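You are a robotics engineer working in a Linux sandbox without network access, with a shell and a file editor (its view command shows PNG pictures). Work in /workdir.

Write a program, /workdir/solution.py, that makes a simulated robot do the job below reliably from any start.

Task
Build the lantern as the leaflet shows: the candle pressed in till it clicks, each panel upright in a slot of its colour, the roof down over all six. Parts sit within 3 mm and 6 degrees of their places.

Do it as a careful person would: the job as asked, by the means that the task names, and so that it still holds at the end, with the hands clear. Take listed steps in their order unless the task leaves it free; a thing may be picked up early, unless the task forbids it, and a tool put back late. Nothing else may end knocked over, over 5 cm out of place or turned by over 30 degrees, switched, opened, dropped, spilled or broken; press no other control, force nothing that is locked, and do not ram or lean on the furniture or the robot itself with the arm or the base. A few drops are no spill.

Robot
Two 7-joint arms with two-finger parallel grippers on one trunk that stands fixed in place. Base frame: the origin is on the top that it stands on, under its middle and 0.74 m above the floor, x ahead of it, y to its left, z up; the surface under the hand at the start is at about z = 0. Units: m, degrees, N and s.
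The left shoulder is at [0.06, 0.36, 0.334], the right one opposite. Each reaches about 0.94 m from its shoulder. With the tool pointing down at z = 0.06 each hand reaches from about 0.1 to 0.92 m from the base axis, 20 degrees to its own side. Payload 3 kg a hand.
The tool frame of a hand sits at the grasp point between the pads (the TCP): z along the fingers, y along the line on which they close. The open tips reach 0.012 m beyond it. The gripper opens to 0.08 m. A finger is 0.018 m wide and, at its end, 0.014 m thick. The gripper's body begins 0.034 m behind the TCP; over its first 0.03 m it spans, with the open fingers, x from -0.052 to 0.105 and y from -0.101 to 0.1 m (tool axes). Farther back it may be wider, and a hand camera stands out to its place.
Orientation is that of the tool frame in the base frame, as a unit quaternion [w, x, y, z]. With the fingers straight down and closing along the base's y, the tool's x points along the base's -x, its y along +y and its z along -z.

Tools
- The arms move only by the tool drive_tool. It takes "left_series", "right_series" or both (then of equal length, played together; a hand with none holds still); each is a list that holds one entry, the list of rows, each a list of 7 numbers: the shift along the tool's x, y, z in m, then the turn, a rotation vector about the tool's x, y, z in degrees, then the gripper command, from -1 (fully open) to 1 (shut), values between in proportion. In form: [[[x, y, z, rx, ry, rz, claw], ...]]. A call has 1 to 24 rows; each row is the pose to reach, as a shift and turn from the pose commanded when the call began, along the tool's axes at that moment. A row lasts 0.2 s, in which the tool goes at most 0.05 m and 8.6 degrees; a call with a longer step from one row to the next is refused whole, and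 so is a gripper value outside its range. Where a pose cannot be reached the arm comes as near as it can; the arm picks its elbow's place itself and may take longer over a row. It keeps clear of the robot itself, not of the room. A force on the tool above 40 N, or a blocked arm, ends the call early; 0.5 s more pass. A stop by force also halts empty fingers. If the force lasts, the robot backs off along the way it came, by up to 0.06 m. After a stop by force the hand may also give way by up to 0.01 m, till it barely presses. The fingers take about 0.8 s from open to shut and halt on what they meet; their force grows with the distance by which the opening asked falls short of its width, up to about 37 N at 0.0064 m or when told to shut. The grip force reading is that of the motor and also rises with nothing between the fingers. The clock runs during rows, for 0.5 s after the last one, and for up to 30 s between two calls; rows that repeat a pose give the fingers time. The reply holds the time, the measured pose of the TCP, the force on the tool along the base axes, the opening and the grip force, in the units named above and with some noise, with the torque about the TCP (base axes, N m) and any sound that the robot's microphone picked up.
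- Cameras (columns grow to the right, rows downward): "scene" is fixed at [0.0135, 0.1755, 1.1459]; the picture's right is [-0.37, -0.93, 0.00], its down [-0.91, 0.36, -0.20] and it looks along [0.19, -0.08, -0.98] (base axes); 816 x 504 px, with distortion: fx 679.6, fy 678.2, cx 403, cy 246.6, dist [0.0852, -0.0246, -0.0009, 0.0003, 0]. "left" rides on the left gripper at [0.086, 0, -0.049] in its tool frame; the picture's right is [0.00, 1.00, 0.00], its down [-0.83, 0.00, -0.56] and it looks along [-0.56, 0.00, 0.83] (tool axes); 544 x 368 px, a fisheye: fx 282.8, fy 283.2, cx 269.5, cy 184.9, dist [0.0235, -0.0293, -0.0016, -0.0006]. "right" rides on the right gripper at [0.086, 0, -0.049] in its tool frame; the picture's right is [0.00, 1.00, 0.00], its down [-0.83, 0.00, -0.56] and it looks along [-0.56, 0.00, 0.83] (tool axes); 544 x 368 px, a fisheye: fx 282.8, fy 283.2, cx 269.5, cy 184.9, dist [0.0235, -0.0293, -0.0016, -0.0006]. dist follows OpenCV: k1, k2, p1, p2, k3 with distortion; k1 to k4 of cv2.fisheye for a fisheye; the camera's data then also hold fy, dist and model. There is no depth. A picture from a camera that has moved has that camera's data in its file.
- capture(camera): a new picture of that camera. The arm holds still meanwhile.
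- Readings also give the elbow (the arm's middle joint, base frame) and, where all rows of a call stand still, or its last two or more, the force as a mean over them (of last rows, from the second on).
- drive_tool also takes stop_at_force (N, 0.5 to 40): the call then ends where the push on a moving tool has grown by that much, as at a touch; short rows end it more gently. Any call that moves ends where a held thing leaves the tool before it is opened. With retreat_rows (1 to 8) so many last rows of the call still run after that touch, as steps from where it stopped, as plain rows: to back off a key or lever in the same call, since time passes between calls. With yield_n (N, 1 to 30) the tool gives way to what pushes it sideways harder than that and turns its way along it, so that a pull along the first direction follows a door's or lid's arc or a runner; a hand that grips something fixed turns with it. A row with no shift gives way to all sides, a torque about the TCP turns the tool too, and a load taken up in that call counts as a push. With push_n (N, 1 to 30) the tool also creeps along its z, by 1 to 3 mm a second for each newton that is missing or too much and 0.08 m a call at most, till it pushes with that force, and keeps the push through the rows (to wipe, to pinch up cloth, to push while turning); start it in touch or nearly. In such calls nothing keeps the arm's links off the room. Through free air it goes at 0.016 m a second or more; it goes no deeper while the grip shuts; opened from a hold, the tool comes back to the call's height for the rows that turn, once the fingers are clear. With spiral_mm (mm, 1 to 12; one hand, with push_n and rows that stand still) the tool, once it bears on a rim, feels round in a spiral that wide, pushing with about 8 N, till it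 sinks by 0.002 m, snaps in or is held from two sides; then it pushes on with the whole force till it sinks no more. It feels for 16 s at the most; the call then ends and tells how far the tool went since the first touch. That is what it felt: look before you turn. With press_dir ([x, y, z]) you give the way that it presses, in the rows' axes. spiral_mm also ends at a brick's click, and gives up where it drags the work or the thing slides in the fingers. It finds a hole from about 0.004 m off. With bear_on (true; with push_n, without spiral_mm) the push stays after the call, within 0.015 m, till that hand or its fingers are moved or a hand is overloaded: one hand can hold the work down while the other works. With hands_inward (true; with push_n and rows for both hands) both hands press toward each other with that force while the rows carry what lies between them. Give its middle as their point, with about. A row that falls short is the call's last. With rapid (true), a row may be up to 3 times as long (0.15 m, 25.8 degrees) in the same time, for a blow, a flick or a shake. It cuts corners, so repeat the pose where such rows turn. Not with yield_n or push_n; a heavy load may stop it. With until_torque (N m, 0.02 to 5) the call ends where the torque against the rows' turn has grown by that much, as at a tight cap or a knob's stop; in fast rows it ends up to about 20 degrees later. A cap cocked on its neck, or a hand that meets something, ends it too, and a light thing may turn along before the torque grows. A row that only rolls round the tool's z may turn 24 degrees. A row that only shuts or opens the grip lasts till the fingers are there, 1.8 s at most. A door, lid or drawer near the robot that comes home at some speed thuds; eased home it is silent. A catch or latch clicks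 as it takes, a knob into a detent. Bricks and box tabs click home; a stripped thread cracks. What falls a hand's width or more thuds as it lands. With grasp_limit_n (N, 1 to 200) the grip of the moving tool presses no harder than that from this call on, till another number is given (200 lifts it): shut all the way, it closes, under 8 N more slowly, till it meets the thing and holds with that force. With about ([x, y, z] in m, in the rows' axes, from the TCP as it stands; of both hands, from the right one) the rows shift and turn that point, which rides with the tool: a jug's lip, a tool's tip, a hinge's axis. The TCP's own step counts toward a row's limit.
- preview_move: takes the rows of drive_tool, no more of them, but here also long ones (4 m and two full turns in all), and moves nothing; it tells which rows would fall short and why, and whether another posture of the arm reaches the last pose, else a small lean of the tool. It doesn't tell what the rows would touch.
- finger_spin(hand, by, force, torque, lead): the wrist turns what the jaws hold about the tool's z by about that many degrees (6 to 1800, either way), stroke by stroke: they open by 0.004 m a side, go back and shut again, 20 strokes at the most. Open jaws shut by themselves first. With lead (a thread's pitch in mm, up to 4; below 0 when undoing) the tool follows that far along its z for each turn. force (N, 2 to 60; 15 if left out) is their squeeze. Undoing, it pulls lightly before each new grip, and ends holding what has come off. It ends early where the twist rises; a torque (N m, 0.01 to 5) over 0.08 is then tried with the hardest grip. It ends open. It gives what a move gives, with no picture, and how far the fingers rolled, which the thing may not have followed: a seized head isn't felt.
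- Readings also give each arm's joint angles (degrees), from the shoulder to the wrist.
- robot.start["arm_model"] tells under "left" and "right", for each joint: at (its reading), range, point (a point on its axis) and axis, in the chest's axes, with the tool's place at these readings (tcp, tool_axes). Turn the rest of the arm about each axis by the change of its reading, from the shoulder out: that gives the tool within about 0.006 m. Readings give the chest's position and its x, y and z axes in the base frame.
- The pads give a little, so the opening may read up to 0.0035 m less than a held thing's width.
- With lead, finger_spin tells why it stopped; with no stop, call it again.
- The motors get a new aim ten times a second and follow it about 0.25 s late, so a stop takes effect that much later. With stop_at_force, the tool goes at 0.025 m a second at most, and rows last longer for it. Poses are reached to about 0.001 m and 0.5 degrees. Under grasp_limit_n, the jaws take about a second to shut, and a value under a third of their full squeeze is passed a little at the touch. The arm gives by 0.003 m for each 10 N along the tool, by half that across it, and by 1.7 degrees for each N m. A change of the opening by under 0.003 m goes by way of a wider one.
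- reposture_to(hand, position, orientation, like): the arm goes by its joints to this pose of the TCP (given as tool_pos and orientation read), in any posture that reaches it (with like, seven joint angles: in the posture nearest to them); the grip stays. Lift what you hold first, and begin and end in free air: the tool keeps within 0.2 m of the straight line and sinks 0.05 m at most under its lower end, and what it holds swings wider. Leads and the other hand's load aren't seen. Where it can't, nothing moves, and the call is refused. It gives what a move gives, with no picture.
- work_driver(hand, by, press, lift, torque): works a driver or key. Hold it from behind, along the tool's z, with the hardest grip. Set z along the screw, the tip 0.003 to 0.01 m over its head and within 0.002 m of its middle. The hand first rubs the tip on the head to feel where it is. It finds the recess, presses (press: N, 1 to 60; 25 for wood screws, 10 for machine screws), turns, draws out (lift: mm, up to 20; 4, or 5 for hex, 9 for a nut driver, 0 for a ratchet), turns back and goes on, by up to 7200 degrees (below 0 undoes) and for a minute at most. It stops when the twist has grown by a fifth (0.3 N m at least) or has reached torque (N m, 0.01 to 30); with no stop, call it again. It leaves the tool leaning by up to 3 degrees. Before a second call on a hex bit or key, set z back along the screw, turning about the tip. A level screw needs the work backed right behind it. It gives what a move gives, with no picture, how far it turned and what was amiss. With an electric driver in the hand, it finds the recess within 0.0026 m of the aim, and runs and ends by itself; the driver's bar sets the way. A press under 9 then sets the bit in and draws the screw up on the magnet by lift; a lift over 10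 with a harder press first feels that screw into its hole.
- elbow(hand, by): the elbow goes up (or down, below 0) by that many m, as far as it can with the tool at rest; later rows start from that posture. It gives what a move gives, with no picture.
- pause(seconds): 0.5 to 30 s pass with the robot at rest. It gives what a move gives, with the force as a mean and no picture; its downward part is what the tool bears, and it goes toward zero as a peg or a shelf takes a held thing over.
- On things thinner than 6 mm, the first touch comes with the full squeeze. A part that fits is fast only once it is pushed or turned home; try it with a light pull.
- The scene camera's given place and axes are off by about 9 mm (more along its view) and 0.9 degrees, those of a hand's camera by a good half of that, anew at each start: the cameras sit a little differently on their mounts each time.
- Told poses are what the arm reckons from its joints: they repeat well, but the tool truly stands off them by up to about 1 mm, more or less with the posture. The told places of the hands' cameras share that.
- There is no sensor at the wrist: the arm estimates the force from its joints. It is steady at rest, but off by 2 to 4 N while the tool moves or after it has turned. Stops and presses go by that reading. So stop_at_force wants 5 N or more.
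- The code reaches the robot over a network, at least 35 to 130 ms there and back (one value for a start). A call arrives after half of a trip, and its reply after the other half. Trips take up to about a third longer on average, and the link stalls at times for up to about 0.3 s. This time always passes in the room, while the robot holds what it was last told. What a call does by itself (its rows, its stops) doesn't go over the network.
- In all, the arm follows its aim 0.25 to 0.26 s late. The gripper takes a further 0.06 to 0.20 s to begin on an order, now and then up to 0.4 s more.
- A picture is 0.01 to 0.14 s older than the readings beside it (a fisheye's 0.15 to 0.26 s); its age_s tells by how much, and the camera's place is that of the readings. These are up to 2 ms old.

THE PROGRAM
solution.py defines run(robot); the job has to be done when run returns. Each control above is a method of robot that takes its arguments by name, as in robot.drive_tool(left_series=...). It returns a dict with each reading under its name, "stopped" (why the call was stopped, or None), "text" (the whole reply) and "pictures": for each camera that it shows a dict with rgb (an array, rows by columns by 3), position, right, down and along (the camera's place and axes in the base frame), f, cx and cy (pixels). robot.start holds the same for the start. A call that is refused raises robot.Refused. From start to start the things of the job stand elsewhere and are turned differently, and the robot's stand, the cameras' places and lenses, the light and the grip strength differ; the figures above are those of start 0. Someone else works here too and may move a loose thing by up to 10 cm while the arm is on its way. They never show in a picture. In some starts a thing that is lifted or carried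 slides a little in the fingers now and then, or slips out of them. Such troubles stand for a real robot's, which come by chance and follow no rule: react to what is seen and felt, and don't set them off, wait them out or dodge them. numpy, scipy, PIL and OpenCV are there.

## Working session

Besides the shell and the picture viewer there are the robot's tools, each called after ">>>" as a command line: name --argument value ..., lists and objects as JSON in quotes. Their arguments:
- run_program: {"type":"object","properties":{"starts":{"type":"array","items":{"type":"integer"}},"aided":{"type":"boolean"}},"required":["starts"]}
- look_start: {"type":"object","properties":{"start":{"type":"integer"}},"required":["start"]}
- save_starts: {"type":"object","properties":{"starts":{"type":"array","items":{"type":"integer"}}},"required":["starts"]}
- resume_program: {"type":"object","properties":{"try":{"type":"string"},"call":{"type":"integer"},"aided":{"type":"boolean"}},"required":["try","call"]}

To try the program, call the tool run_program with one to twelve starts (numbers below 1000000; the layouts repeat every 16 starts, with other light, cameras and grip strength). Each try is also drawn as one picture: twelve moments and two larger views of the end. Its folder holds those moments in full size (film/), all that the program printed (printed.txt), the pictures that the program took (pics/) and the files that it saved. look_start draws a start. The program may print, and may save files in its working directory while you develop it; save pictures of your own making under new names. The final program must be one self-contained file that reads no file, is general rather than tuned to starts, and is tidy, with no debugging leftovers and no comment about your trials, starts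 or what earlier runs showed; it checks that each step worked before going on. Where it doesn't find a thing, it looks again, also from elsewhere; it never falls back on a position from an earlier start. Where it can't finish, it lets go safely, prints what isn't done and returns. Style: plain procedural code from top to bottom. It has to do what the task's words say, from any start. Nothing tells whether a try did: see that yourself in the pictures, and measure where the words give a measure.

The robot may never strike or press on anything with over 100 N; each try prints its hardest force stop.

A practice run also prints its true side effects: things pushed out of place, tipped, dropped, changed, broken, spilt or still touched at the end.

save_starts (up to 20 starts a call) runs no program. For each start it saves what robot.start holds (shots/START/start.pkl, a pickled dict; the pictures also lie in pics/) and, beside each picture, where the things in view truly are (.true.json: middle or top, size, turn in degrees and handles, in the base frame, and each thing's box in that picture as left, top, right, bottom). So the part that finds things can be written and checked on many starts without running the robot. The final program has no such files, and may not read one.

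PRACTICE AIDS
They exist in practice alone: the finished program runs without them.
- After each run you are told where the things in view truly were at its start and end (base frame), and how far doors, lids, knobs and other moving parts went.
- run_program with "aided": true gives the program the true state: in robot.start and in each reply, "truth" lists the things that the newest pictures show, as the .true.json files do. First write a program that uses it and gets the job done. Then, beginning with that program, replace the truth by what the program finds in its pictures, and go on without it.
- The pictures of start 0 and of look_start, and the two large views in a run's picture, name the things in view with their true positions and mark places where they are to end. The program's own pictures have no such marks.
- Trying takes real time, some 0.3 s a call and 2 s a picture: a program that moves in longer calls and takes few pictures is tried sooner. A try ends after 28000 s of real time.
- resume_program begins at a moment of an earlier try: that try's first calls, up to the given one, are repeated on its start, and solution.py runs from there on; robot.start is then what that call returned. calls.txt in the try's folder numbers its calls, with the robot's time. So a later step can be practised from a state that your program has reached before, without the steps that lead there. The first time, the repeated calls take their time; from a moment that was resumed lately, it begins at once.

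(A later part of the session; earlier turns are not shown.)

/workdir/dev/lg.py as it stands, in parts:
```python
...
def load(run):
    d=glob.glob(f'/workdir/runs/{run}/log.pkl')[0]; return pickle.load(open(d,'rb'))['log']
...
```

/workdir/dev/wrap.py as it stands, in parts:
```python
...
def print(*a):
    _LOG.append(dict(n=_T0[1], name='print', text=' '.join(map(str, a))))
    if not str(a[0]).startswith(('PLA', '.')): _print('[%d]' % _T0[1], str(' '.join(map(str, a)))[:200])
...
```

```bash
cd /workdir/dev; cat mk.sh wrap.py lg.py x6.py tr.py res.py; ls ../runs | tail -20
```

```text
#!/bin/bash
# usage: mk.sh [final | limit seconds [extra file]]
cat /workdir/src/[a-z]_*.py > /workdir/solution.py
if [ "$1" != final ]; then [ -n "$2" ] && cat $2 >> /workdir/solution.py; echo "_LIMIT = ${1:-900}" >> /workdir/solution.py; cat /workdir/dev/wrap.py >> /workdir/solution.py; fi
python -m py_compile /workdir/solution.py && wc -l /workdir/solution.py


# ======== development wrapper: logging and a wall-clock guard
import time as _time, pickle as _pickle
_LOG = []
_T0 = [0, 0]
class _Spy:
    def __init__(self, robot):
        self._r = robot; self.start = robot.start; self.Refused = robot.Refused
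    def __getattr__(self, name):
        f = getattr(self._r, name)
        def call(**k):
            if _time.time() - _T0[0] > _LIMIT or _T0[1] > 900:
                raise SystemExit('guard')
            _T0[1] += 1
            try:
                r = f(**k)
            except self._r.Refused as e:
                _LOG.append(dict(n=_T0[1], name=name, args=k, refused=str(e))); _T0[1] -= 0
                raise
            odd = [l for l in r['text'].split('\n') if not l.startswith(('left_', 'right_', 'chest', 'clock', 'left joints allow', 'right joints allow', 'taken'))]
            e = dict(n=_T0[1], name=name, args=k, reply={a: b for a, b in r.items() if a != 'pictures'}, odd=odd, wall=_time.time() - _T0[0])
            if name == 'capture':
                e.update(arms={h: dict(a, load=a['load'] and dict(kind=a['load']['kind'], in_hand=a['load']['in_hand'], width=a['load']['width'])) for h, a in ARMS.items()},
                         mount=dict(MOUNT), things=[dict(kind=t['kind'], pose=t['pose'], seat=t['seat'], fallen=t['fallen'], corners=t['hull']['corners']) for t in THINGS],
                         jpg=cv2.imencode('.png', r['pictures'][k['camera']]['rgb'])[1], pic={a: b for a, b in r['pictures'][k['camera']].items() if a != 'rgb'})
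            _LOG.append(e)
            return r
        return call
_fit = fit
def fit(views, shape, pose, *a, **k):
    out = _fit(views, shape, pose, *a, **k)
    _LOG.append(dict(n=_T0[1], name='fit', kind=[n for n, s in SHAPES.items() if s[0] is shape[0]], before=pose, pose=out[0], shares=out[1], held=len(a) > 2))
    return out
_print = print
def print(*a):
    _LOG.append(dict(n=_T0[1], name='print', text=' '.join(map(str, a))))
    if not str(a[0]).startswith(('PLA', '.')): _print('[%d]' % _T0[1], str(' '.join(map(str, a)))[:200])
_run = run
def run(robot):
    _T0[:] = _time.time(), 0; _LOG.clear()
    try:
        _run(_Spy(robot))
    except SystemExit:
        _print('GUARD')
    finally:
        _pickle.dump(dict(log=_LOG, start={a: b for a, b in robot.start.items() if a != 'pictures'}), open('log.pkl', 'wb'))
        _print('calls', _T0[1], 'wall %.0f' % (_time.time() - _T0[0]), 'began', _time.strftime('%H:%M:%S', _time.gmtime(_T0[0])), 'built', sum(t['seat'] is not None for t in THINGS))
from lib import *
def load(run):
    d=glob.glob(f'/workdir/runs/{run}/log.pkl')[0]; return pickle.load(open(d,'rb'))['log']
def vw(S,e):
    pic=dict(e['pic'],rgb=cv2.imdecode(e['jpg'],1)); h=e['args']['camera']; a=e['arms'][h]
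    S.MOUNT.update(e['mount']); v=S.make_view(h,pic,a['pose'],a['opening']); v['tool']=a['pose']; v['arm']=a; v['e']=e
    return v
def cap(L,n): return [e for e in L if e['n']==n and e['name']=='capture'][0]
def restore(S,e):
    S.THINGS.clear(); S.MOUNT.update(e['mount'])
    for t in e['things']:
        x=S.add_thing(t['kind'],t['pose'],None if t['kind'] in S.SHAPES else [S.solid(t['corners'],spacing=9)]); x['seat']=t['seat']; x['fallen']=t.get('fallen',False)
def show(L,a=0,b=9999,moves=True):
    for e in L:
        if not a<=e['n']<=b: continue
        if e['name']=='print': print(e['n'],'   >>',e['text'])
        elif e['name']=='fit':
            d=np.linalg.inv(e['before'])@e['pose']; from scipy.spatial.transform import Rotation as R
            print(e['n'],'   fit',e['kind'],(e['pose'][:3,3]*1e3).round(1),yaw(e['pose']),'d',(d[:3,3]*1e3).round(1),R.from_matrix(d[:3,:3]).as_rotvec(degrees=True).round(1),e['shares'].round(2))
        elif 'refused' in e: print(e['n'],e['name'],'REFUSED',e['refused'])
        elif e['name']=='capture':
            if moves: print(e['n'],'capture',e['args']['camera'])
        elif moves or e['odd'] or e['reply']['stopped']:
            r=e['reply']; h=e['args'].get('hand') or ('left' if 'left_series' in e['args'] else 'right')
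            print(e['n'],e['name'][:5],h[0],r[h+'_tool_pos'],'F',r[h+'_ft_force'],'op',r[h+'_opening'],'t',r['clock'],r['stopped'] or '',' | '.join(e['odd'])[:220])
if __name__=='__main__':
    L=load(sys.argv[1]); a=sys.argv[2:]
    if a and a[0]=='pics':
        S=build('ab'); ns=list(map(int,a[2:])); mont([cv2.imdecode(cap(L,n)['jpg'],1)[:,:,::-1] for n in ns],ns,int(a[1]))
    elif a: show(L,int(a[0]),int(a[1]))
    else: show(L,moves=False)

_take = take
_DROP = {}
def take(robot, hand, thing, later_strain):
    _take(robot, hand, thing, later_strain)
    if not _DROP:
        rng = np.random.default_rng(int(abs(MOUNT['left'][0]) * 1e9))
        _DROP.update(rng=rng, left=int(rng.integers(_DROP_RANGE[0], _DROP_RANGE[1] + 1)) + 1)
    _DROP['left'] -= 1
    if _DROP['left'] == 0:
        rng, arm = _DROP['rng'], ARMS[hand]
        t = rng.uniform(0, 0.8)
        d = t * (things('base')[0]['pose'][:2, 3] - arm['pose'][:2, 3]); d *= min(1, 0.17 / (np.linalg.norm(d) + 1e-9))
        goal = shift(*d, 0.02 * t) @ arm['pose'] @ turn('y', rng.uniform(-8, 8)) @ turn('x', rng.uniform(-8, 8)) @ turn('z', t * rng.uniform(-40, 40))
        rel = inverse(arm['pose']) @ goal
        whole = np.r_[rel[:3, 3], Rotation.from_matrix(rel[:3, :3]).as_rotvec(degrees=True)]
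        claw = 1 - (thing['width'] + 0.006) / 0.04
        rows = [[*(whole * k / 8).tolist(), 1 if k < 6 else claw] for k in range(1, 9)] + [[*whole.tolist(), claw]] * 3
        take_readings(robot.drive_tool(**{hand + '_series': [rows]}))
        print('forced drop', thing['kind'], round(t, 2), arm['pose'][:3, 3].round(3))
        drive(robot, hand, arm['pose'], 1, rest=0)
        drive(robot, hand, arm['pose'], 1, rest=2)
_DROP_RANGE = (1, 6)
# truth changes of things over a run's captures
from lg import *
L=load(sys.argv[1]); key=sys.argv[2]; seen=[]
for e in L:
    if e['name']=='capture':
        for t in e['reply'].get('truth',[]):
            if key in t['name']:
                k=(t['name'],tuple(t['centre']),t['yaw'],t.get('tilt'))
                if k not in seen: seen.append(k); print(e['n'],*k)
# usage: res.py RUN CAPTURE body.py [limit]  -> solution.py that restores the program's state at that capture and runs body(robot)
from lg import *
import base64,subprocess
L=load(sys.argv[1]); n=int(sys.argv[2]); e=cap(L,n)
blob=base64.b64encode(pickle.dumps(dict(arms=e['arms'],mount=e['mount'],things=e['things']))).decode()
open('/tmp/extra.py','w').write('''

def _restore(robot):
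    import base64, pickle
    s = pickle.loads(base64.b64decode(%r))
    THINGS.clear(); MOUNT.update(s['mount']); ARMS.update(s['arms'])
    for t in s['things']:
        x = add_thing(t['kind'], t['pose'], None if t['kind'] in SHAPES else [solid(t['corners'], spacing=9)])
        x.update({k: v for k, v in t.items() if k != 'corners'})
    for a in ARMS.values():
        if a['load']:
            x = min(things(a['load']['kind']), key=lambda t: distance(t['pose'], a['pose'] @ a['load']['in_hand']))
            x.update(in_hand=a['load']['in_hand'], width=a['load']['width']); a['load'] = x
''' % blob + open(sys.argv[3]).read() + '''
def run(robot):
    _restore(robot); body(robot)
''')
subprocess.run(['./mk.sh',sys.argv[4] if len(sys.argv)>4 else '800','/tmp/extra.py'])
016_start7
017_start0
018_start0
018_start15
018_start4
018_start5
018_start8
018_start9
019_start11
019_start12
019_start13
019_start2
019_start3
019_start6
020_start11
020_start12
020_start14
020_start2
020_start6
020_start7
```

```bash
cd /workdir/dev; python lg.py 020_start6 40 112 | cut -c1-260
```

```text
40 repos l [0.1627, -0.1798, 0.1661] F [-0.5, 2.0, 2.5] op 0.053 t 77.1  
41 drive l [0.1633, -0.1788, 0.0657] F [0.2, -1.2, 0.8] op 0.053 t 82.1  
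42 capture left
42    fit ['candle'] [ 161.5 -173.6    0. ] -0.0 d [-1.4  5.9  0. ] [0. 0. 0.] [0.76]
43 drive l [0.1613, -0.1735, 0.0512] F [-0.3, -0.4, 0.1] op 0.053 t 83.7  
44 drive l [0.1618, -0.1738, 0.0209] F [0.4, -0.1, -0.7] op 0.053 t 85.8  
45 drive l [0.1619, -0.1738, 0.0209] F [0.1, 0.3, -0.6] op 0.0367 t 87.0  
46 drive l [0.1615, -0.1736, 0.0508] F [1.2, 0.5, -2.5] op 0.0367 t 88.4  
47 drive l [0.1609, -0.1735, 0.166] F [0.0, -0.1, -1.2] op 0.0367 t 90.0  
48 repos l [0.3356, -0.149, 0.166] F [0.0, 0.5, -0.1] op 0.0367 t 92.5  
49 drive l [0.334, -0.1489, 0.0722] F [0.4, -0.2, -0.5] op 0.0367 t 97.3  
50 capture left
50    fit ['candle'] [ 333.8 -149.4   52.3] 30.3 d [-0.5 -0.3  1.1] [-0.8 -0.1 -0. ] [0.45]
50    >> .held candle [-0.0005 -0.0003  0.0011] 0.8132753623852209 0.45161290322580644
50    fit ['base'] [ 334.8 -149.3    0. ] 51.0 d [-0.4 -0.   0. ] [-0.  -0.   0.7] [0.49]
51 drive l [0.3359, -0.1484, 0.0556] F [0.5, 0.5, 0.7] op 0.0367 t 98.7  
52 drive l [0.3353, -0.1493, 0.0382] F [-0.1, 0.0, 0.1] op 0.0367 t 100.3  
53 drive l [0.3352, -0.1497, 0.0324] F [-0.7, 0.5, 0.9] op 0.0367 t 102.1 stopped in row 6 (left hand): the force on the tool changed by as much as was asked; the commanded pose now lies on the row's line, as far along as the tool got stopped in row 6 (left ha
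54 drive l [0.335, -0.1495, 0.032] F [0.4, 1.9, 1.3] op 0.0367 t 103.4 stopped in row 4 (left hand): the force on the tool changed by as much as was asked; the commanded pose now lies on the row's line, as far along as the tool got stopped in row 4 (left hand)
55 drive l [0.3353, -0.1494, 0.0558] F [0.3, -0.2, -0.6] op 0.0367 t 104.3  
56 drive l [0.3355, -0.1492, 0.0707] F [0.7, 0.1, 0.7] op 0.0367 t 105.9  
57 capture left
57    fit ['candle'] [ 335.  -149.9   51.1] 31.1 d [-0.3 -0.4  0.3] [-0.3 -0.  -0. ] [0.43]
57    >> .held candle [-0.0003 -0.0004  0.0003] 0.34589258112693605 0.43333333333333335
57    fit ['base'] [ 334.5 -149.5    0. ] 50.8 d [-0.4  0.1  0. ] [-0.  -0.  -0.2] [0.53]
58 drive l [0.3348, -0.1486, 0.0556] F [-0.3, -1.2, 0.5] op 0.0367 t 107.3  
59 drive l [0.3348, -0.1492, 0.0376] F [-0.1, 1.0, 0.8] op 0.0367 t 109.0  
60 drive l [0.3347, -0.1495, 0.0317] F [-0.7, 1.1, 0.7] op 0.0367 t 110.8 stopped in row 6 (left hand): the force on the tool changed by as much as was asked; the commanded pose now lies on the row's line, as far along as the tool got stopped in row 6 (left ha
61 drive l [0.3348, -0.149, 0.0312] F [0.2, 1.1, 1.8] op 0.0367 t 112.2 stopped in row 4 (left hand): the force on the tool changed by as much as was asked; the commanded pose now lies on the row's line, as far along as the tool got stopped in row 4 (left hand
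62 drive l [0.3347, -0.149, 0.0561] F [0.1, 0.8, -2.8] op 0.0367 t 113.1  
63 drive l [0.3354, -0.1491, 0.0697] F [-1.1, -0.8, 1.8] op 0.0367 t 114.7  
64 capture left
64    fit ['candle'] [ 335.3 -150.    50.9] 30.8 d [ 0.1 -0.4  0.8] [-0.9 -0.2 -0. ] [0.43]
64    >> .held candle [ 0.0001 -0.0004  0.0008] 0.9355202069429713 0.43333333333333335
64    fit ['base'] [ 334.9 -149.7    0. ] 50.8 d [ 0.2 -0.5  0. ] [-0. -0. -0.] [0.5]
65 drive l [0.335, -0.1494, 0.055] F [0.9, 0.0, -0.1] op 0.0367 t 116.0  
66 drive l [0.3354, -0.1484, 0.0368] F [0.3, -0.2, -0.1] op 0.0367 t 117.7  
67 drive l [0.3356, -0.1492, 0.0317] F [-0.8, 0.7, 1.6] op 0.0367 t 119.4 stopped in row 5 (left hand): the force on the tool changed by as much as was asked; the commanded pose now lies on the row's line, as far along as the tool got stopped in row 5 (left ha
68 drive l [0.3349, -0.1489, 0.0305] F [-0.9, 1.4, 0.6] op 0.0367 t 120.8 stopped in row 4 (left hand): the force on the tool changed by as much as was asked; the commanded pose now lies on the row's line, as far along as the tool got stopped in row 4 (left ha
69 drive l [0.3356, -0.1482, 0.0548] F [0.8, 0.1, -1.4] op 0.0367 t 121.8  
70 drive l [0.3358, -0.1488, 0.0695] F [-1.5, 1.0, -0.1] op 0.0367 t 123.3  
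71 capture left
71    fit ['candle'] [ 335.7 -149.7   50.7] 30.7 d [ 0.2 -0.4  0. ] [-1.1 -0.2 -0. ] [0.47]
71    >> .held candle [ 0.0002 -0.0004  0.    ] 1.1466944655020748 0.4666666666666667
71    fit ['base'] [ 335.  -149.8    0. ] 50.7 d [-0.1 -0.2  0. ] [-0.  -0.  -0.1] [0.47]
72 drive l [0.3356, -0.1501, 0.0551] F [0.1, -0.1, 1.0] op 0.0367 t 124.7  
73 drive l [0.3352, -0.1485, 0.0369] F [0.3, -0.1, 1.0] op 0.0367 t 126.4  
74 drive l [0.3349, -0.1494, 0.0306] F [0.2, 0.9, -0.9] op 0.0367 t 128.2 stopped in row 6 (left hand): the force on the tool changed by as much as was asked; the commanded pose now lies on the row's line, as far along as the tool got stopped in row 6 (left ha
75 drive l [0.3348, -0.1493, 0.0304] F [-0.7, -0.5, 3.4] op 0.0367 t 129.4 stopped in row 3 (left hand): the force on the tool changed by as much as was asked; the commanded pose now lies on the row's line, as far along as the tool got stopped in row 3 (left h
76 drive l [0.334, -0.1487, 0.0547] F [-2.0, -0.1, -1.3] op 0.0367 t 130.4  
77 drive l [0.3355, -0.1493, 0.0694] F [-0.2, -0.1, 1.1] op 0.0367 t 131.9  
78 capture left
78    fit ['candle'] [ 335.4 -149.8   50.3] 30.3 d [ 0.3  0.  -0.3] [1.1 0.2 0. ] [0.5]
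78    >> .held candle [ 0.0003  0.     -0.0003] 1.072884335860488 0.5
78    fit ['base'] [ 335.1 -149.8    0. ] 50.8 d [ 0.2 -0.1  0. ] [-0. -0.  0.] [0.51]
79 drive l [0.3362, -0.1488, 0.0547] F [1.3, 0.0, 1.5] op 0.0367 t 133.3  
80 drive l [0.3361, -0.149, 0.0376] F [-0.8, 0.0, 0.0] op 0.0367 t 134.9  
81 drive l [0.3357, -0.1494, 0.0311] F [-1.0, -0.6, 1.0] op 0.0367 t 136.8 stopped in row 7 (left hand): the force on the tool changed by as much as was asked; the commanded pose now lies on the row's line, as far along as the tool got stopped in row 7 (left h
82 drive l [0.3363, -0.1484, 0.0299] F [0.3, 0.8, 0.5] op 0.0367 t 138.2 stopped in row 4 (left hand): the force on the tool changed by as much as was asked; the commanded pose now lies on the row's line, as far along as the tool got stopped in row 4 (left han
83 drive l [0.3358, -0.1485, 0.0553] F [0.9, -0.6, -1.1] op 0.0367 t 139.2  
84 drive l [0.3357, -0.1491, 0.0706] F [0.0, 0.7, -0.1] op 0.0367 t 140.8  
85 capture left
85    fit ['candle'] [ 335.3 -149.9   51.2] 30.6 d [-0.4  0.2 -0.3] [ 0.2  0.1 -0. ] [0.43]
85    >> .held candle [-0.0004  0.0002 -0.0003] 0.24353086358853981 0.43333333333333335
85    fit ['base'] [ 337.  -149.7    0. ] 50.9 d [ 1.2 -1.4  0. ] [-0.  -0.   0.1] [0.47]
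86 drive l [0.3357, -0.149, 0.0553] F [-1.0, 0.7, 1.3] op 0.0367 t 142.2  
87 drive l [0.3369, -0.1496, 0.0375] F [0.6, -0.9, -0.1] op 0.0367 t 143.9  
88 drive l [0.3373, -0.1502, 0.0316] F [-0.4, 1.5, 2.5] op 0.0367 t 145.7 stopped in row 6 (left hand): the force on the tool changed by as much as was asked; the commanded pose now lies on the row's line, as far along as the tool got stopped in row 6 (left ha
89 drive l [0.3366, -0.1494, 0.0307] F [0.1, -0.2, -0.2] op 0.0367 t 147.1 stopped in row 4 (left hand): the force on the tool changed by as much as was asked; the commanded pose now lies on the row's line, as far along as the tool got stopped in row 4 (left h
90 drive l [0.3366, -0.1489, 0.0565] F [0.1, -0.4, -1.4] op 0.0367 t 148.1  
91 drive l [0.3374, -0.1495, 0.0701] F [-0.3, -1.0, 0.5] op 0.0367 t 149.6  
92 capture left
92    fit ['candle'] [ 337.3 -150.    50.7] 30.8 d [ 0.3  0.1 -0. ] [-1.3 -0.3 -0. ] [0.53]
92    >> .held candle [ 0.0003  0.0001 -0.    ] 1.3155581216286314 0.53125
92    fit ['base'] [ 336.9 -149.9    0. ] 50.8 d [-0.2 -0.   0. ] [-0.  -0.  -0.1] [0.52]
93 drive l [0.3366, -0.1485, 0.0552] F [0.3, -0.1, 0.4] op 0.0367 t 150.9  
94 drive l [0.3361, -0.1489, 0.0371] F [-0.1, 0.5, 1.1] op 0.0367 t 152.6  
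95 drive l [0.3366, -0.1492, 0.0302] F [-0.7, 0.5, 1.9] op 0.0367 t 154.3 stopped in row 6 (left hand): the force on the tool changed by as much as was asked; the commanded pose now lies on the row's line, as far along as the tool got stopped in row 6 (left ha
96 drive l [0.3366, -0.149, 0.03] F [-0.7, 1.8, 0.5] op 0.0367 t 155.6 stopped in row 3 (left hand): the force on the tool changed by as much as was asked; the commanded pose now lies on the row's line, as far along as the tool got stopped in row 3 (left hand)
97 drive l [0.3372, -0.1493, 0.0548] F [0.1, 1.3, -2.9] op 0.0367 t 156.6  
98 drive l [0.3368, -0.15, 0.0705] F [-0.6, 0.0, 1.0] op 0.0367 t 158.2  
99 capture left
99    fit ['candle'] [ 336.6 -150.6   50.9] 30.8 d [-0.1 -0.5 -0.2] [1.1 0.2 0. ] [0.58]
99    >> .held candle [-0.0001 -0.0005 -0.0002] 1.1250793645094421 0.5806451612903226
99    fit ['base'] [ 336.5 -149.9    0. ] 50.3 d [-0.3  0.2  0. ] [-0.   0.  -0.6] [0.51]
100 drive l [0.3369, -0.1494, 0.056] F [0.3, -1.0, 0.0] op 0.0367 t 159.5  
101 drive l [0.3373, -0.1497, 0.0373] F [0.3, 0.6, 1.2] op 0.0367 t 161.2  
102 drive l [0.3375, -0.1502, 0.0314] F [-1.6, 0.3, 2.4] op 0.0367 t 162.9 stopped in row 6 (left hand): the force on the tool changed by as much as was asked; the commanded pose now lies on the row's line, as far along as the tool got stopped in row 6 (left h
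103 drive l [0.3374, -0.1505, 0.0313] F [-0.1, 0.7, 1.9] op 0.0367 t 164.2 stopped in row 3 (left hand): the force on the tool changed by as much as was asked; the commanded pose now lies on the row's line, as far along as the tool got stopped in row 3 (left h
104 drive l [0.3372, -0.1498, 0.0546] F [2.0, 0.2, -0.5] op 0.0367 t 165.2  
104    >> the candle does not go into its place
105 drive l [0.3358, -0.15, 0.3006] F [1.2, -0.6, 0.5] op 0.0367 t 167.4  
106 repos l [0.328, -0.0911, 0.3513] F [0.8, -1.0, -1.5] op 0.0367 t 170.7  
107 repos l [0.3008, -0.04, 0.4101] F [1.3, -2.1, -3.4] op 0.0367 t 174.0  
108 capture left
109 repos l [0.3802, 0.2196, 0.4098] F [1.6, -1.2, -1.0] op 0.0367 t 175.8  
110 capture left
111 repos l [0.3602, 0.5404, 0.4102] F [2.2, -1.0, -2.7] op 0.0367 t 178.0  
112 capture left
```

```bash
cd /workdir/dev; python lg.py 020_start14 | grep -v "fit " | cut -c1-260
```

```text
39    >> PLAN candle [ 0.207 -0.257] left 0.9
54    >> .held candle [0.0011 0.0009 0.0012] 0.22614803089271884 0.7419354838709677
57 drive l [0.2207, -0.1211, 0.0273] F [0.4, -0.2, -0.1] op 0.0367 t 108.1 stopped in row 8 (left hand): the force on the tool changed by as much as was asked; the commanded pose now lies on the row's line, as far along as the tool got heard: snap | stopped in
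62    >> PLAN orange [0.209 0.242] right 3.4
82    >> .held orange [ 0.0007  0.0002 -0.0013] 0.30771759667283777 0.9988687694072722
85 drive r [0.2156, -0.0669, 0.1074] F [0.4, 2.3, 0.2] op 0.0034 t 164.7 stopped in row 10 (right hand): the force on the tool changed by as much as was asked; the commanded pose now lies on the row's line, as far along as the tool got stopped in row 10 (right
91    >> PLAN pink [0.242 0.072] left 1.2
107    >> .held pink [ 0.0005  0.0007 -0.0012] 0.27540353914987536 0.9999999999999998
110 drive l [0.2646, -0.0895, 0.108] F [0.9, -1.2, 1.1] op 0.0034 t 209.7 stopped in row 10 (left hand): the force on the tool changed by as much as was asked; the commanded pose now lies on the row's line, as far along as the tool got stopped in row 10 (left 
116    >> PLAN green [0.419 0.154] left 0.4
128    >> .held green [ 0.0007 -0.0002 -0.0005] 0.40939875399631265 0.9999999999999998
131 drive l [0.2699, -0.141, 0.1075] F [0.4, 0.0, 0.3] op 0.0034 t 244.0 stopped in row 11 (left hand): the force on the tool changed by as much as was asked; the commanded pose now lies on the row's line, as far along as the tool got stopped in row 11 (left h
137    >> PLAN orange [ 0.447 -0.015] left 0.4
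147 drive l [0.2957, -0.0831, 0.2584] F [-0.9, -0.9, 1.5] op 0.009 t 266.7  heard: thud
147    >> forced drop orange 0.63 [ 0.296 -0.083  0.258]
149    >> the orange panel slipped out of the fingers
186    >> PLAN fallen orange [ 0.296 -0.207  0.005] 0.66
192    >> PLAN examine orange [ 0.295 -0.206  0.002] [-0.    1.   -0.01] 0.98 [1.   0.99 0.95]
192    >> PLAN draw orange [0.08 0.   0.  ] left 2.6
199 drive l [0.3028, -0.2108, 0.0191] F [-0.1, -0.1, 1.5] op 0.0 t 373.4 stopped in row 4 (left hand): the force on the tool changed by as much as was asked; the commanded pose now lies on the row's line, as far along as the tool got stopped in row 4 (left han
200 drive l [0.3026, -0.2111, 0.0191] F [0.4, 0.3, 0.1] op 0.0 t 374.4 stopped in row 2 (left hand): the force on the tool changed by as much as was asked; the commanded pose now lies on the row's line, as far along as the tool got stopped in row 2 (left hand)
214    >> PLAN examine orange [ 0.372 -0.208  0.002] [-0.  1. -0.] 0.63 [0.8  0.95 0.97]
214    >> PLAN pick orange 7.3 right [0.    0.01  0.045] 0.054
223 drive r [0.376, -0.194, 0.0125] F [-0.3, 1.7, 1.7] op 0.0635 t 424.6 stopped in row 7 (right hand): the force on the tool changed by as much as was asked; the commanded pose now lies on the row's line, as far along as the tool got stopped in row 7 (right h
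229 reposture_to REFUSED it found no way there; nothing moved
229    >> the right arm refused to move: it found no way there; nothing moved
230 reposture_to REFUSED it found no way there; nothing moved
230    >> the right arm refused to move: it found no way there; nothing moved
231 reposture_to REFUSED it found no way there; nothing moved
231    >> the right arm refused to move: it found no way there; nothing moved
232 reposture_to REFUSED it found no way there; nothing moved
232    >> the right arm refused to move: it found no way there; nothing moved
232    >> the right hand cannot get where it is needed
257    >> .held orange [ 0.0001 -0.0003  0.0001] 0.5534423775566252 0.7475728155339806
268    >> .held orange [-0.0006  0.0001  0.001 ] 0.35981527465758745 0.9988499144713081
271 drive l [0.228, -0.1727, 0.1059] F [-0.1, 0.5, 0.3] op 0.0034 t 503.4 stopped in row 11 (left hand): the force on the tool changed by as much as was asked; the commanded pose now lies on the row's line, as far along as the tool got stopped in row 11 (left 
277    >> PLAN pink [0.431 0.069] left 2.5
291    >> .held pink [ 0.0005  0.0007 -0.0004] 0.33607691651938115 0.9980143229166665
294 drive l [0.1805, -0.1523, 0.1077] F [0.3, 1.1, 1.7] op 0.0034 t 540.8 stopped in row 10 (left hand): the force on the tool changed by as much as was asked; the commanded pose now lies on the row's line, as far along as the tool got stopped in row 10 (left 
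300    >> PLAN green [0.224 0.155] right 4.7
318    >> .held green [ 0.0002 -0.0003 -0.0015] 0.37186114213149657 0.9978508512179054
321 drive r [0.1737, -0.0983, 0.1074] F [0.9, 2.5, 1.7] op 0.0034 t 589.4 stopped in row 10 (right hand): the force on the tool changed by as much as was asked; the commanded pose now lies on the row's line, as far along as the tool got stopped in row 10 (righ
327    >> PLAN roof [ 0.36  -0.459] right 1.7
340    >> .held roof [-0.0005  0.0014 -0.0001] 0.17925959343583583 0.7786885245901639
343 drive r [0.2223, -0.1175, 0.1687] F [-0.1, -0.4, 1.5] op 0.0211 t 632.1 stopped in row 6 (right hand): the force on the tool changed by as much as was asked; the commanded pose now lies on the row's line, as far along as the tool got stopped in row 6 (righ
353    >> PLACED roof [ 0.0009 -0.0003  0.0012] 0.5 [0.71 0.89]
```

```bash
cd /workdir/dev; python lg.py 020_start6 112 175 | cut -c1-330 | grep -v repos; python tr.py 020_start6 candle; python - <<'E'
from lg import *
L=load('020_start6')
for e in L:
    if e['n'] in (53,54) and e['name']=='drive_tool': print(e['reply']['text'])
E
```

```text
112 capture left
115 capture right
117 capture right
119 capture right
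119    fit ['base'] [ 336.8 -149.9   -0. ] 49.8 d [-2.2 -0.3 -0. ] [-0.   0.   1.8] [0.7  0.63 0.45 0.74 0.71 0.83]
119    fit ['roof'] [ 404. -539.   -0.] 47.0 d [-1.9 -5.1 -0. ] [-0. -0.  5.] [0.65 0.13 0.   1.   0.98 0.92]
119    fit ['holder'] [383.  111.3   0. ] 89.4 d [ 3.4 -0.8  0. ] [ 0.  -0.   2.4] [0.14 0.29 0.37 0.57 0.63 0.52]
119    fit ['holder'] [256.2 117.9  -0. ] 115.3 d [ 1.6  3.4 -0. ] [ 0.  -0.  -1.7] [0.12 0.36 0.45 0.53 0.53 0.63]
119    fit ['green'] [257.7 117.9   6. ] 115.2 d [-0.9 -1.5  0. ] [-0.7  0.1 -1.8] [0.13 0.47 0.   0.   0.43 0.8 ]
119    fit ['green'] [385.4 197.5   6. ] 89.6 d [-0.5 -1.4 -0. ] [-0.5 -0.  -0.4] [0.03 0.53 0.38 0.   0.43 0.79]
119    fit ['pink'] [292.7  39.4   6. ] 115.3 d [0.1 1.4 0. ] [ 0.4 -0.  -1.7] [0.29 0.41 0.04 0.   0.7  0.83]
119    fit ['pink'] [382.6 110.6   6. ] 89.4 d [-1.4  1.4  0. ] [ 0.   0.  -0.6] [0.   0.6  0.   0.   0.45 0.9 ]
119    fit ['orange'] [220.6 193.6   6. ] 115.2 d [-0.6 -0.3 -0. ] [-0.1  0.  -1.8] [0.05 0.6  0.7  0.   0.55 0.77]
119    fit ['orange'] [381.6  24.7   6. ] 89.7 d [-1.3  2.4  0. ] [ 0.4  0.  -0.3] [0.35 0.62 0.03 0.13 0.74 0.99]
125 drive l [0.3354, -0.1506, 0.0703] F [1.4, 2.2, 0.2] op 0.0367 t 206.7  
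126 capture left
126    fit ['candle'] [ 335.5 -150.    51.9] 169.9 d [0.5 0.3 1.2] [-3.6 -0.7  0. ] [0.81]
126    >> .held candle [0.0005 0.0003 0.0012] 3.6179809782411416 0.8064516129032258
126    fit ['base'] [ 336.7 -151.2   -0. ] 50.7 d [-1.1 -0.9  0. ] [-0.  -0.   0.9] [0.62]
127 drive l [0.3369, -0.1518, 0.0545] F [-0.4, -1.0, 0.5] op 0.0367 t 208.9  
128 drive l [0.3364, -0.1507, 0.0359] F [-0.6, -0.8, -0.6] op 0.0367 t 210.6  
129 drive l [0.3369, -0.1502, 0.0271] F [0.6, 1.9, 2.1] op 0.0367 t 212.4 stopped in row 6 (left hand): the force on the tool changed by as much as was asked; the commanded pose now lies on the row's line, as far along as the tool got heard: snap | stopped in row 6 (left hand): the force on the tool changed by as much as was ask
130 drive l [0.337, -0.1501, 0.0269] F [-0.2, 1.3, -0.5] op 0.049 t 213.9  
131 drive l [0.3367, -0.1508, 0.0544] F [-0.6, 0.5, -1.9] op 0.049 t 214.9  
132 drive l [0.3366, -0.151, 0.0693] F [-0.7, 0.8, -0.6] op 0.049 t 216.1  
133 capture left
134 drive l [0.3365, -0.1504, 0.1702] F [-0.9, 0.6, -1.0] op 0.049 t 217.5  
134    >> PLAN orange [0.221 0.194] right 0.8
135 drive r [0.2303, -0.7776, 0.2923] F [-0.6, 1.0, 1.3] op 0.0238 t 223.3  
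142 drive r [0.2454, 0.206, 0.1524] F [-1.6, 0.9, 0.3] op 0.0238 t 240.6  
143 capture right
143    fit ['orange'] [219.6 195.5   6. ] 115.2 d [2.1 0.1 0. ] [-0.2  0.  -0. ] [0.67]
144 drive r [0.2186, 0.1953, 0.1369] F [0.6, -0.7, 0.8] op 0.0238 t 242.8  
145 drive r [0.2197, 0.1946, 0.1069] F [-0.6, 0.6, -0.8] op 0.0238 t 244.8  
146 drive r [0.2198, 0.1946, 0.1068] F [-1.6, 0.8, -1.6] op 0.0037 t 245.9  
147 drive r [0.2194, 0.1957, 0.137] F [-1.4, -0.3, -1.3] op 0.0037 t 247.3  
148 drive r [0.2446, 0.2066, 0.2462] F [-0.7, 0.0, -1.1] op 0.0037 t 248.9  
150 drive r [0.4122, -0.1223, 0.1513] F [0.6, 0.5, -0.9] op 0.0037 t 255.9  
151 capture right
151    fit ['orange'] [ 412.1 -122.4   50.3] 110.6 d [-0.   0.4  0. ] [0.1 0.  0. ] [0.78]
151    >> .held orange [0.0013 0.0004 0.0005] 0.758971633629689 0.9898144175608952
151    fit ['base'] [ 337.3 -148.8   -0. ] 50.0 d [ 2.2  1.1 -0. ] [-0.   0.  -0.6] [0.57]
152 drive r [0.3863, -0.1308, 0.1371] F [0.8, 0.3, 1.5] op 0.0037 t 257.8  
153 drive r [0.3863, -0.1307, 0.127] F [-0.5, -0.5, -2.1] op 0.0037 t 259.2  
154 drive r [0.3865, -0.1306, 0.1067] F [-0.1, -0.4, 2.8] op 0.0037 t 261.6 stopped in row 9 (right hand): the force on the tool changed by as much as was asked; the commanded pose now lies on the row's line, as far along as the tool got stopped in row 9 (right hand): the force on the tool changed by as much as was asked; the co
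155 capture right
155    fit ['base'] [ 337.  -148.8   -0. ] 50.1 d [-0.2  0.2 -0. ] [-0.  0.  0.] [0.62]
156 drive r [0.3865, -0.1306, 0.1066] F [-0.2, -0.5, 2.6] op 0.0167 t 262.7  
157 drive r [0.3866, -0.1318, 0.1369] F [0.4, 0.3, -1.4] op 0.0167 t 263.7  
158 drive r [0.4127, -0.1212, 0.1512] F [-1.3, -0.5, -0.7] op 0.0167 t 264.8  
159 capture right
159    fit ['orange'] [ 386.  -131.1    6. ] 109.8 d [-0.1  0.1 -0. ] [-0.1 -0.  -0.2] [0.52]
160 drive r [0.413, -0.1212, 0.17] F [-0.7, -0.9, -1.1] op 0.0167 t 265.8  
160    >> PLAN pink [0.293 0.039] left 0.9
161 drive l [0.2919, 0.781, 0.2576] F [-1.0, -0.9, -2.1] op 0.0238 t 269.8  
166 drive l [0.3189, 0.0515, 0.1527] F [-0.4, 0.9, -0.7] op 0.0238 t 283.1  
167 capture left
167    fit ['pink'] [292.5  36.3   6. ] 115.3 d [-2.8  1.6  0. ] [ 0.3 -0.   0. ] [0.56]
168 drive l [0.294, 0.0367, 0.1361] F [-0.3, -0.1, -1.0] op 0.0238 t 285.3  
169 drive l [0.2934, 0.0365, 0.1071] F [0.5, -0.6, 0.4] op 0.0238 t 287.3  
170 drive l [0.2934, 0.0365, 0.1072] F [1.0, -0.4, 0.4] op 0.0037 t 288.5  
171 drive l [0.2932, 0.037, 0.1375] F [0.4, -0.9, -0.5] op 0.0037 t 289.6  
172 drive l [0.3192, 0.048, 0.2458] F [1.1, 0.1, 0.6] op 0.0037 t 291.2  
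174 drive l [0.3996, -0.1997, 0.1524] F [-0.5, -1.6, 1.1] op 0.0037 t 298.3  
175 capture left
175    fit ['pink'] [ 399.3 -199.4   51.4] 50.2 d [0.  0.4 0. ] [ 0.2 -0.   0. ] [0.61]
175    >> .held pink [0.0012 0.0004 0.0007] 0.6967039960348687 0.9999999999999998
175    fit ['base'] [ 335.1 -150.6   -0. ] 50.7 d [-2.5  0.3 -0. ] [0.  0.  0.6] [0.52]
4 battery candle (0.163, -0.175, 0.02) -88.0 0
4 candle carton (0.64, 0.335, 0.035) -84.0 0
50 battery candle (0.335, -0.15, 0.071) -58.0 0
57 battery candle (0.336, -0.15, 0.069) -57.0 0
64 battery candle (0.336, -0.15, 0.069) -58.0 2
71 battery candle (0.337, -0.15, 0.068) -58.0 1
92 battery candle (0.338, -0.15, 0.069) -58.0 4
99 battery candle (0.337, -0.15, 0.069) -58.0 3
108 battery candle (0.299, -0.04, 0.41) 170.0 31
110 battery candle (0.379, 0.22, 0.41) 168.0 43
112 battery candle (0.359, 0.54, 0.409) 169.0 37
119 battery candle (0.359, 0.54, 0.409) 170.0 37
126 battery candle (0.335, -0.149, 0.069) 81.0 4
133 battery candle (0.337, -0.149, 0.026) 82.0 0
179 battery candle (0.337, -0.149, 0.026) 83.0 0
261 battery candle (0.336, -0.148, 0.026) 83.0 0
311 battery candle (0.337, -0.147, 0.026) 84.0 0
clock: 102.1
left_tool_pos: [0.3352, -0.1497, 0.0324]
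left_orientation: [-0.002, 0.911, -0.412, -0.006]
left_ft_force: [-0.7, 0.5, 0.9]
left_torque: [0.13, 0.0, 0.06]
left_opening: 0.0367
left_gripper_force: 24.6
left_joint angles: [61.7, 34.7, -0.1, 118.6, 0.7, 27.3, -167.7]
left_elbow: [0.1781, 0.1419, 0.5472]
right_tool_pos: [0.2922, -0.7817, 0.2576]
right_orientation: [0.023, 0.118, 0.945, 0.303]
right_ft_force: [0.0, 0.5, -0.8]
right_torque: [0.1, -0.09, -0.25]
right_opening: 0.0799
right_gripper_force: 0.1
right_joint angles: [48.2, -27.3, -110.4, 114.9, -2.1, 82.5, -43.3]
right_elbow: [0.0039, -0.5391, 0.6018]
left joints allow a turn about the tool's z of: [80.0, -300.0]
chest position: [0.0, -0.0003, 0.334]
chest axes: [[1.0, 0.0, 0.0], [0.0, 1.0, 0.0], [0.0, 0.0, 1.0]]
stopped in row 6 (left hand): the force on the tool changed by as much as was asked; the commanded pose now lies on the row's line, as far along as the tool got
clock: 103.4
left_tool_pos: [0.335, -0.1495, 0.032]
left_orientation: [-0.003, 0.91, -0.415, -0.005]
left_ft_force: [0.4, 1.9, 1.3]
left_torque: [0.0, 0.26, -0.04]
left_opening: 0.0367
left_gripper_force: 25.1
left_joint angles: [61.6, 34.7, 0.1, 118.7, 0.3, 27.2, -167.6]
left_elbow: [0.1781, 0.1419, 0.5472]
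right_tool_pos: [0.2922, -0.7817, 0.2576]
right_orientation: [0.023, 0.118, 0.945, 0.303]
right_ft_force: [-0.2, 1.0, -0.7]
right_torque: [0.08, -0.09, -0.37]
right_opening: 0.0799
right_gripper_force: 0.0
right_joint angles: [48.2, -27.3, -110.4, 114.9, -2.1, 82.5, -43.3]
right_elbow: [0.0039, -0.5391, 0.6018]
left joints allow a turn about the tool's z of: [80.0, -300.0]
chest position: [0.0, -0.0003, 0.334]
chest axes: [[1.0, 0.0, 0.0], [0.0, 1.0, 0.0], [0.0, 0.0, 1.0]]
stopped in row 4 (left hand): the force on the tool changed by as much as was asked; the commanded pose now lies on the row's line, as far along as the tool got
```

```bash
cd /workdir/dev; python - <<'E'
from lg import *
import os
for d in sorted(glob.glob('/workdir/runs/0[12]*/log.pkl')):
    r=d.split('/')[-2]
    try: L=load(r)
    except Exception as ex: continue
    out=[]
    for e in L:
        if e['name']=='drive_tool' and 'reply' in e and e['args'].get('stop_at_force')==15 and e['reply']['stopped']:
            h='left' if 'left_series' in e['args'] else 'right'
            out.append((e['n'],h[0],e['reply'][h+'_tool_pos'][2],'snap' in e['reply']['text']))
    print(r,out[:6])
E
ls /workdir/runs/020_start6; tail -30 /workdir/runs/020_start6/printed.txt | cut -c1-300
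```

```text
010_start3 [(5, 'l', 0.1129, False), (12, 'l', 0.1127, False), (19, 'l', 0.113, False), (26, 'l', 0.1282, False), (33, 'l', 0.1269, False), (40, 'l', 0.1258, False)]
011_start3 []
012_start2 [(14, 'l', 0.1667, False)]
013_start3 []
014_start2 []
015_start2 []
016_start1 [(73, 'r', 0.0288, True)]
016_start10 []
016_start4 [(135, 'r', 0.0276, True)]
016_start5 [(125, 'l', 0.0288, True)]
016_start6 [(83, 'l', 0.0276, True)]
016_start7 []
017_start0 []
018_start0 [(54, 'l', 0.0277, True)]
018_start15 [(57, 'l', 0.027, True)]
018_start4 [(59, 'r', 0.0272, True)]
018_start5 [(82, 'l', 0.0274, True)]
018_start8 [(54, 'l', 0.0271, True)]
018_start9 [(55, 'l', 0.0273, True)]
019_start11 []
019_start12 []
019_start13 []
019_start2 []
019_start3 []
019_start6 []
020_start11 [(53, 'l', 0.0336, False), (54, 'l', 0.0335, False), (60, 'l', 0.0328, False), (61, 'l', 0.0327, False), (67, 'l', 0.0322, False), (68, 'l', 0.032, False)]
020_start12 [(54, 'l', 0.0274, True)]
020_start14 [(57, 'l', 0.0273, True)]
020_start2 [(58, 'l', 0.0283, True)]
020_start6 [(53, 'l', 0.0324, False), (54, 'l', 0.032, False), (60, 'l', 0.0317, False), (61, 'l', 0.0312, False), (67, 'l', 0.0317, False), (68, 'l', 0.0305, False)]
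020_start7 [(54, 'l', 0.0289, True)]
calls.txt
film
film.png
log.pkl
pics
printed.txt
solution.py
[104] the candle does not go into its place
[194] forced drop green 0.74 [0.375 0.028 0.262]
[196] the green panel slipped out of the fingers
[316] neither hand can get the green panel
[344] neither hand can get the green panel
[391] neither hand can get the green panel
[418] neither hand can get the green panel
[419] Not done: the green panel, the roof.
calls 419 wall 659 began 12:08:15 built 6
```

```bash
cd /workdir/dev; python lg.py 020_start11 44 110 | cut -c1-170 | grep -v repos; python tr.py 020_start11 "battery candle"; python tr.py 020_start11 "base"|head -8;  python tr.py 020_start6 "base" | head; cat ../runs/020_start11/printed.txt
```

```text
44 drive l [0.1249, -0.0744, 0.0221] F [-0.5, -0.5, -1.1] op 0.0529 t 86.8  
45 drive l [0.1249, -0.0744, 0.0221] F [-0.7, -0.6, -1.6] op 0.037 t 88.5  
46 drive l [0.1258, -0.0749, 0.0527] F [1.7, 0.3, -0.3] op 0.037 t 89.8  
47 drive l [0.1238, -0.0753, 0.1673] F [0.9, 0.3, -2.1] op 0.037 t 91.4  
49 drive l [0.3485, -0.149, 0.0735] F [2.3, 1.2, 1.2] op 0.037 t 98.4  
50 capture left
50    fit ['candle'] [ 348.3 -149.    53.2] 19.3 d [-0.2  0.1  2.1] [ 1.3  0.7 -0. ] [0.47]
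50    >> .held candle [-0.0002  0.0001  0.0021] 1.5301207490582085 0.46875
50    fit ['base'] [ 350.  -149.2   -0. ] 59.4 d [-0.1 -0.3  0. ] [-0. -0. -0.] [0.41]
51 drive l [0.3506, -0.1484, 0.0561] F [-1.4, -2.1, -1.7] op 0.037 t 99.8  
52 drive l [0.3492, -0.1489, 0.0381] F [0.7, -1.2, 0.4] op 0.037 t 101.5  
53 drive l [0.3502, -0.15, 0.0336] F [0.9, 1.6, 2.2] op 0.037 t 103.1 stopped in row 5 (left hand): the force on the tool changed by as much as was asked; the commanded p
54 drive l [0.3497, -0.1486, 0.0335] F [-1.5, 1.9, 1.5] op 0.037 t 104.3 stopped in row 3 (left hand): the force on the tool changed by as much as was asked; the commande
55 drive l [0.35, -0.1489, 0.0555] F [-1.1, 0.3, -1.7] op 0.037 t 105.3  
56 drive l [0.3499, -0.1493, 0.0719] F [1.3, 2.7, 0.4] op 0.037 t 106.9  
57 capture left
57    fit ['candle'] [ 351.  -150.4   51.6] 19.4 d [ 0.6 -0.9  0. ] [-0.6 -0.5  0. ] [0.47]
57    >> .held candle [ 0.0006 -0.0009  0.    ] 0.7928715833684545 0.4666666666666667
57    fit ['base'] [ 350.1 -149.6   -0. ] 59.5 d [-0.3 -0.2  0. ] [ 0.  -0.   0.1] [0.47]
58 drive l [0.3491, -0.1486, 0.0564] F [-1.8, -3.5, 0.0] op 0.037 t 108.2  
59 drive l [0.3494, -0.148, 0.038] F [1.0, 0.4, -0.9] op 0.037 t 109.9  
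60 drive l [0.3489, -0.1483, 0.0328] F [-2.0, 4.2, 1.6] op 0.037 t 111.5 stopped in row 5 (left hand): the force on the tool changed by as much as was asked; the commande
61 drive l [0.3489, -0.1483, 0.0327] F [-0.8, 0.3, 2.2] op 0.037 t 112.8 stopped in row 4 (left hand): the force on the tool changed by as much as was asked; the commande
62 drive l [0.3488, -0.1478, 0.0556] F [-0.4, -0.8, -0.6] op 0.037 t 113.8  
63 drive l [0.3496, -0.149, 0.0709] F [1.6, -1.4, 0.1] op 0.037 t 115.5  
64 capture left
64    fit ['candle'] [ 350.9 -150.3   50.7] 19.6 d [ 0.4 -0.5  0.1] [-0.4 -0.2  0. ] [0.52]
64    >> .held candle [ 0.0004 -0.0005  0.0001] 0.47731032147381847 0.5151515151515151
64    fit ['base'] [ 350.2 -149.7    0. ] 59.5 d [-0.  -0.2  0. ] [-0. -0. -0.] [0.41]
65 drive l [0.3493, -0.1494, 0.0572] F [-0.1, 0.5, 2.2] op 0.037 t 116.8  
66 drive l [0.3487, -0.1481, 0.038] F [1.1, 0.7, -2.1] op 0.037 t 118.5  
67 drive l [0.3489, -0.1483, 0.0322] F [-0.5, -0.1, 2.3] op 0.037 t 120.0 stopped in row 5 (left hand): the force on the tool changed by as much as was asked; the command
68 drive l [0.3487, -0.1483, 0.032] F [-1.4, 1.7, 0.0] op 0.037 t 121.3 stopped in row 3 (left hand): the force on the tool changed by as much as was asked; the commanded
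69 drive l [0.3488, -0.148, 0.0558] F [-1.8, 0.3, -0.1] op 0.037 t 122.3  
70 drive l [0.3488, -0.1483, 0.0717] F [0.8, -1.9, 0.3] op 0.037 t 123.9  
71 capture left
71    fit ['candle'] [ 351.  -149.9   51.5] 19.4 d [ 0.8 -0.8  0. ] [-0.4 -0.3  0. ] [0.48]
71    >> .held candle [ 0.0008 -0.0008  0.    ] 0.5100722173847483 0.48484848484848486
71    fit ['base'] [ 350.5 -149.9    0. ] 59.5 d [-0.1 -0.4  0. ] [ 0. -0.  0.] [0.46]
72 drive l [0.3487, -0.149, 0.0561] F [0.7, 2.5, 0.3] op 0.037 t 125.3  
73 drive l [0.3486, -0.1482, 0.0384] F [-1.7, -1.3, -0.1] op 0.037 t 127.0  
74 drive l [0.3488, -0.1488, 0.0283] F [1.2, 1.7, -1.1] op 0.037 t 129.0 stopped in row 8 (left hand): the force on the tool changed by as much as was asked; the commande
75 drive l [0.3483, -0.1481, 0.0283] F [0.0, 1.0, -2.2] op 0.05 t 130.5  
76 drive l [0.3484, -0.1482, 0.0558] F [0.7, 1.0, -1.9] op 0.05 t 131.5  
77 drive l [0.3485, -0.1477, 0.0714] F [0.5, -0.3, -0.4] op 0.05 t 132.7  
78 capture left
79 drive l [0.3493, -0.1488, 0.1706] F [-0.7, 0.7, -0.7] op 0.05 t 134.1  
79    >> PLAN orange [0.308 0.244] right 0.9
80 drive r [0.2912, -0.7812, 0.2572] F [0.1, 2.1, -0.3] op 0.0237 t 139.9  
88 drive r [0.3335, 0.2361, 0.1511] F [0.0, 0.2, -0.6] op 0.0237 t 163.1  
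89 capture right
89    fit ['orange'] [307.5 242.2   6. ] 73.6 d [-1.8 -0.3  0. ] [-0.1  0.  -0. ] [0.7]
90 drive r [0.3071, 0.2424, 0.1369] F [-0.6, 0.4, 0.0] op 0.0237 t 165.2  
91 drive r [0.3074, 0.2427, 0.1075] F [0.7, -0.1, 1.0] op 0.0237 t 167.2  
92 drive r [0.3076, 0.2427, 0.1076] F [0.3, -0.2, 0.2] op 0.0036 t 168.1  
93 drive r [0.3061, 0.242, 0.1367] F [-0.3, 0.5, -0.1] op 0.0036 t 169.3  
94 drive r [0.3342, 0.2343, 0.2457] F [0.8, 0.9, -1.1] op 0.0036 t 170.8  
96 drive r [0.4204, -0.1099, 0.1521] F [1.6, -0.7, 0.3] op 0.0036 t 178.3  
97 capture right
97    fit ['orange'] [ 420.5 -110.3   51.1] 119.4 d [-0.   0.3 -0. ] [-0.  0.  0.] [0.89]
97    >> .held orange [ 0.0015  0.0003 -0.0002] 0.8505178064281699 0.9889646152655283
97    fit ['base'] [ 350.9 -150.5    0. ] 59.4 d [-0.3 -0.6 -0. ] [-0.   0.  -0.1] [0.5]
98 drive r [0.3968, -0.1253, 0.1365] F [-0.4, 0.4, 1.5] op 0.0036 t 180.3  
99 drive r [0.3969, -0.124, 0.1285] F [-1.2, 1.5, -2.2] op 0.0036 t 181.6  
100 drive r [0.3969, -0.1243, 0.108] F [-0.1, -1.9, 1.9] op 0.0036 t 184.1 stopped in row 10 (right hand): the force on the tool changed by as much as was asked; the comm
101 capture right
101    fit ['base'] [ 350.9 -150.7    0. ] 59.3 d [-0.2 -0.1 -0. ] [-0.   0.  -0.1] [0.6]
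102 drive r [0.3969, -0.1245, 0.108] F [0.8, -1.7, 0.4] op 0.0166 t 185.7  
103 drive r [0.3966, -0.1247, 0.1375] F [-0.1, -2.2, 0.3] op 0.0166 t 186.7  
104 drive r [0.4213, -0.1115, 0.1518] F [0.2, -1.4, -0.5] op 0.0166 t 187.8  
105 capture right
105    fit ['orange'] [ 396.7 -124.9    6. ] 119.2 d [ 0.1 -0.3  0. ] [-0.1 -0.  -0.1] [0.5]
106 drive r [0.4207, -0.11, 0.1699] F [-0.3, -1.6, 0.3] op 0.0166 t 188.7  
106    >> PLAN pink [0.397 0.208] right 0.8
107 drive r [0.4209, -0.11, 0.1698] F [0.1, -1.4, 0.7] op 0.0246 t 191.6  
109 drive r [0.3685, 0.2087, 0.1521] F [-2.1, 1.4, 0.4] op 0.0246 t 198.8  
110 capture right
110    fit ['pink'] [396.1 206.4   6. ] 87.1 d [-1.5  0.7  0. ] [0.4 0.  0. ] [0.78]
4 battery candle (0.127, -0.077, 0.02) -146.0 0
50 battery candle (0.351, -0.151, 0.071) -127.0 0
57 battery candle (0.352, -0.152, 0.07) -126.0 3
64 battery candle (0.352, -0.151, 0.068) -126.0 2
71 battery candle (0.351, -0.151, 0.069) -126.0 1
78 battery candle (0.351, -0.151, 0.026) -127.0 0
101 battery candle (0.351, -0.151, 0.026) -128.0 0
122 battery candle (0.352, -0.151, 0.026) -128.0 0
4 lantern base (0.35, -0.149, 0.012) 59.0 0
57 lantern base (0.35, -0.15, 0.012) 59.0 0
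71 lantern base (0.351, -0.15, 0.012) 59.0 0
78 lantern base (0.351, -0.151, 0.012) 59.0 0
122 lantern base (0.352, -0.151, 0.012) 59.0 0
4 lantern base (0.335, -0.149, 0.012) -130.0 0
71 lantern base (0.336, -0.15, 0.012) -130.0 0
85 lantern base (0.337, -0.149, 0.012) -130.0 0
92 lantern base (0.337, -0.15, 0.012) -130.0 0
261 lantern base (0.336, -0.148, 0.012) -129.0 0
311 lantern base (0.337, -0.147, 0.012) -129.0 0
[138] forced drop green 0.1 [0.37  0.249 0.249]
[140] the green panel slipped out of the fingers
calls 329 wall 492 began 12:08:36 built 8
```

```bash
cd /workdir/dev; python lg.py 020_start6 pics 3 50 57 99 126 133 4
```

```text
(no output)
```

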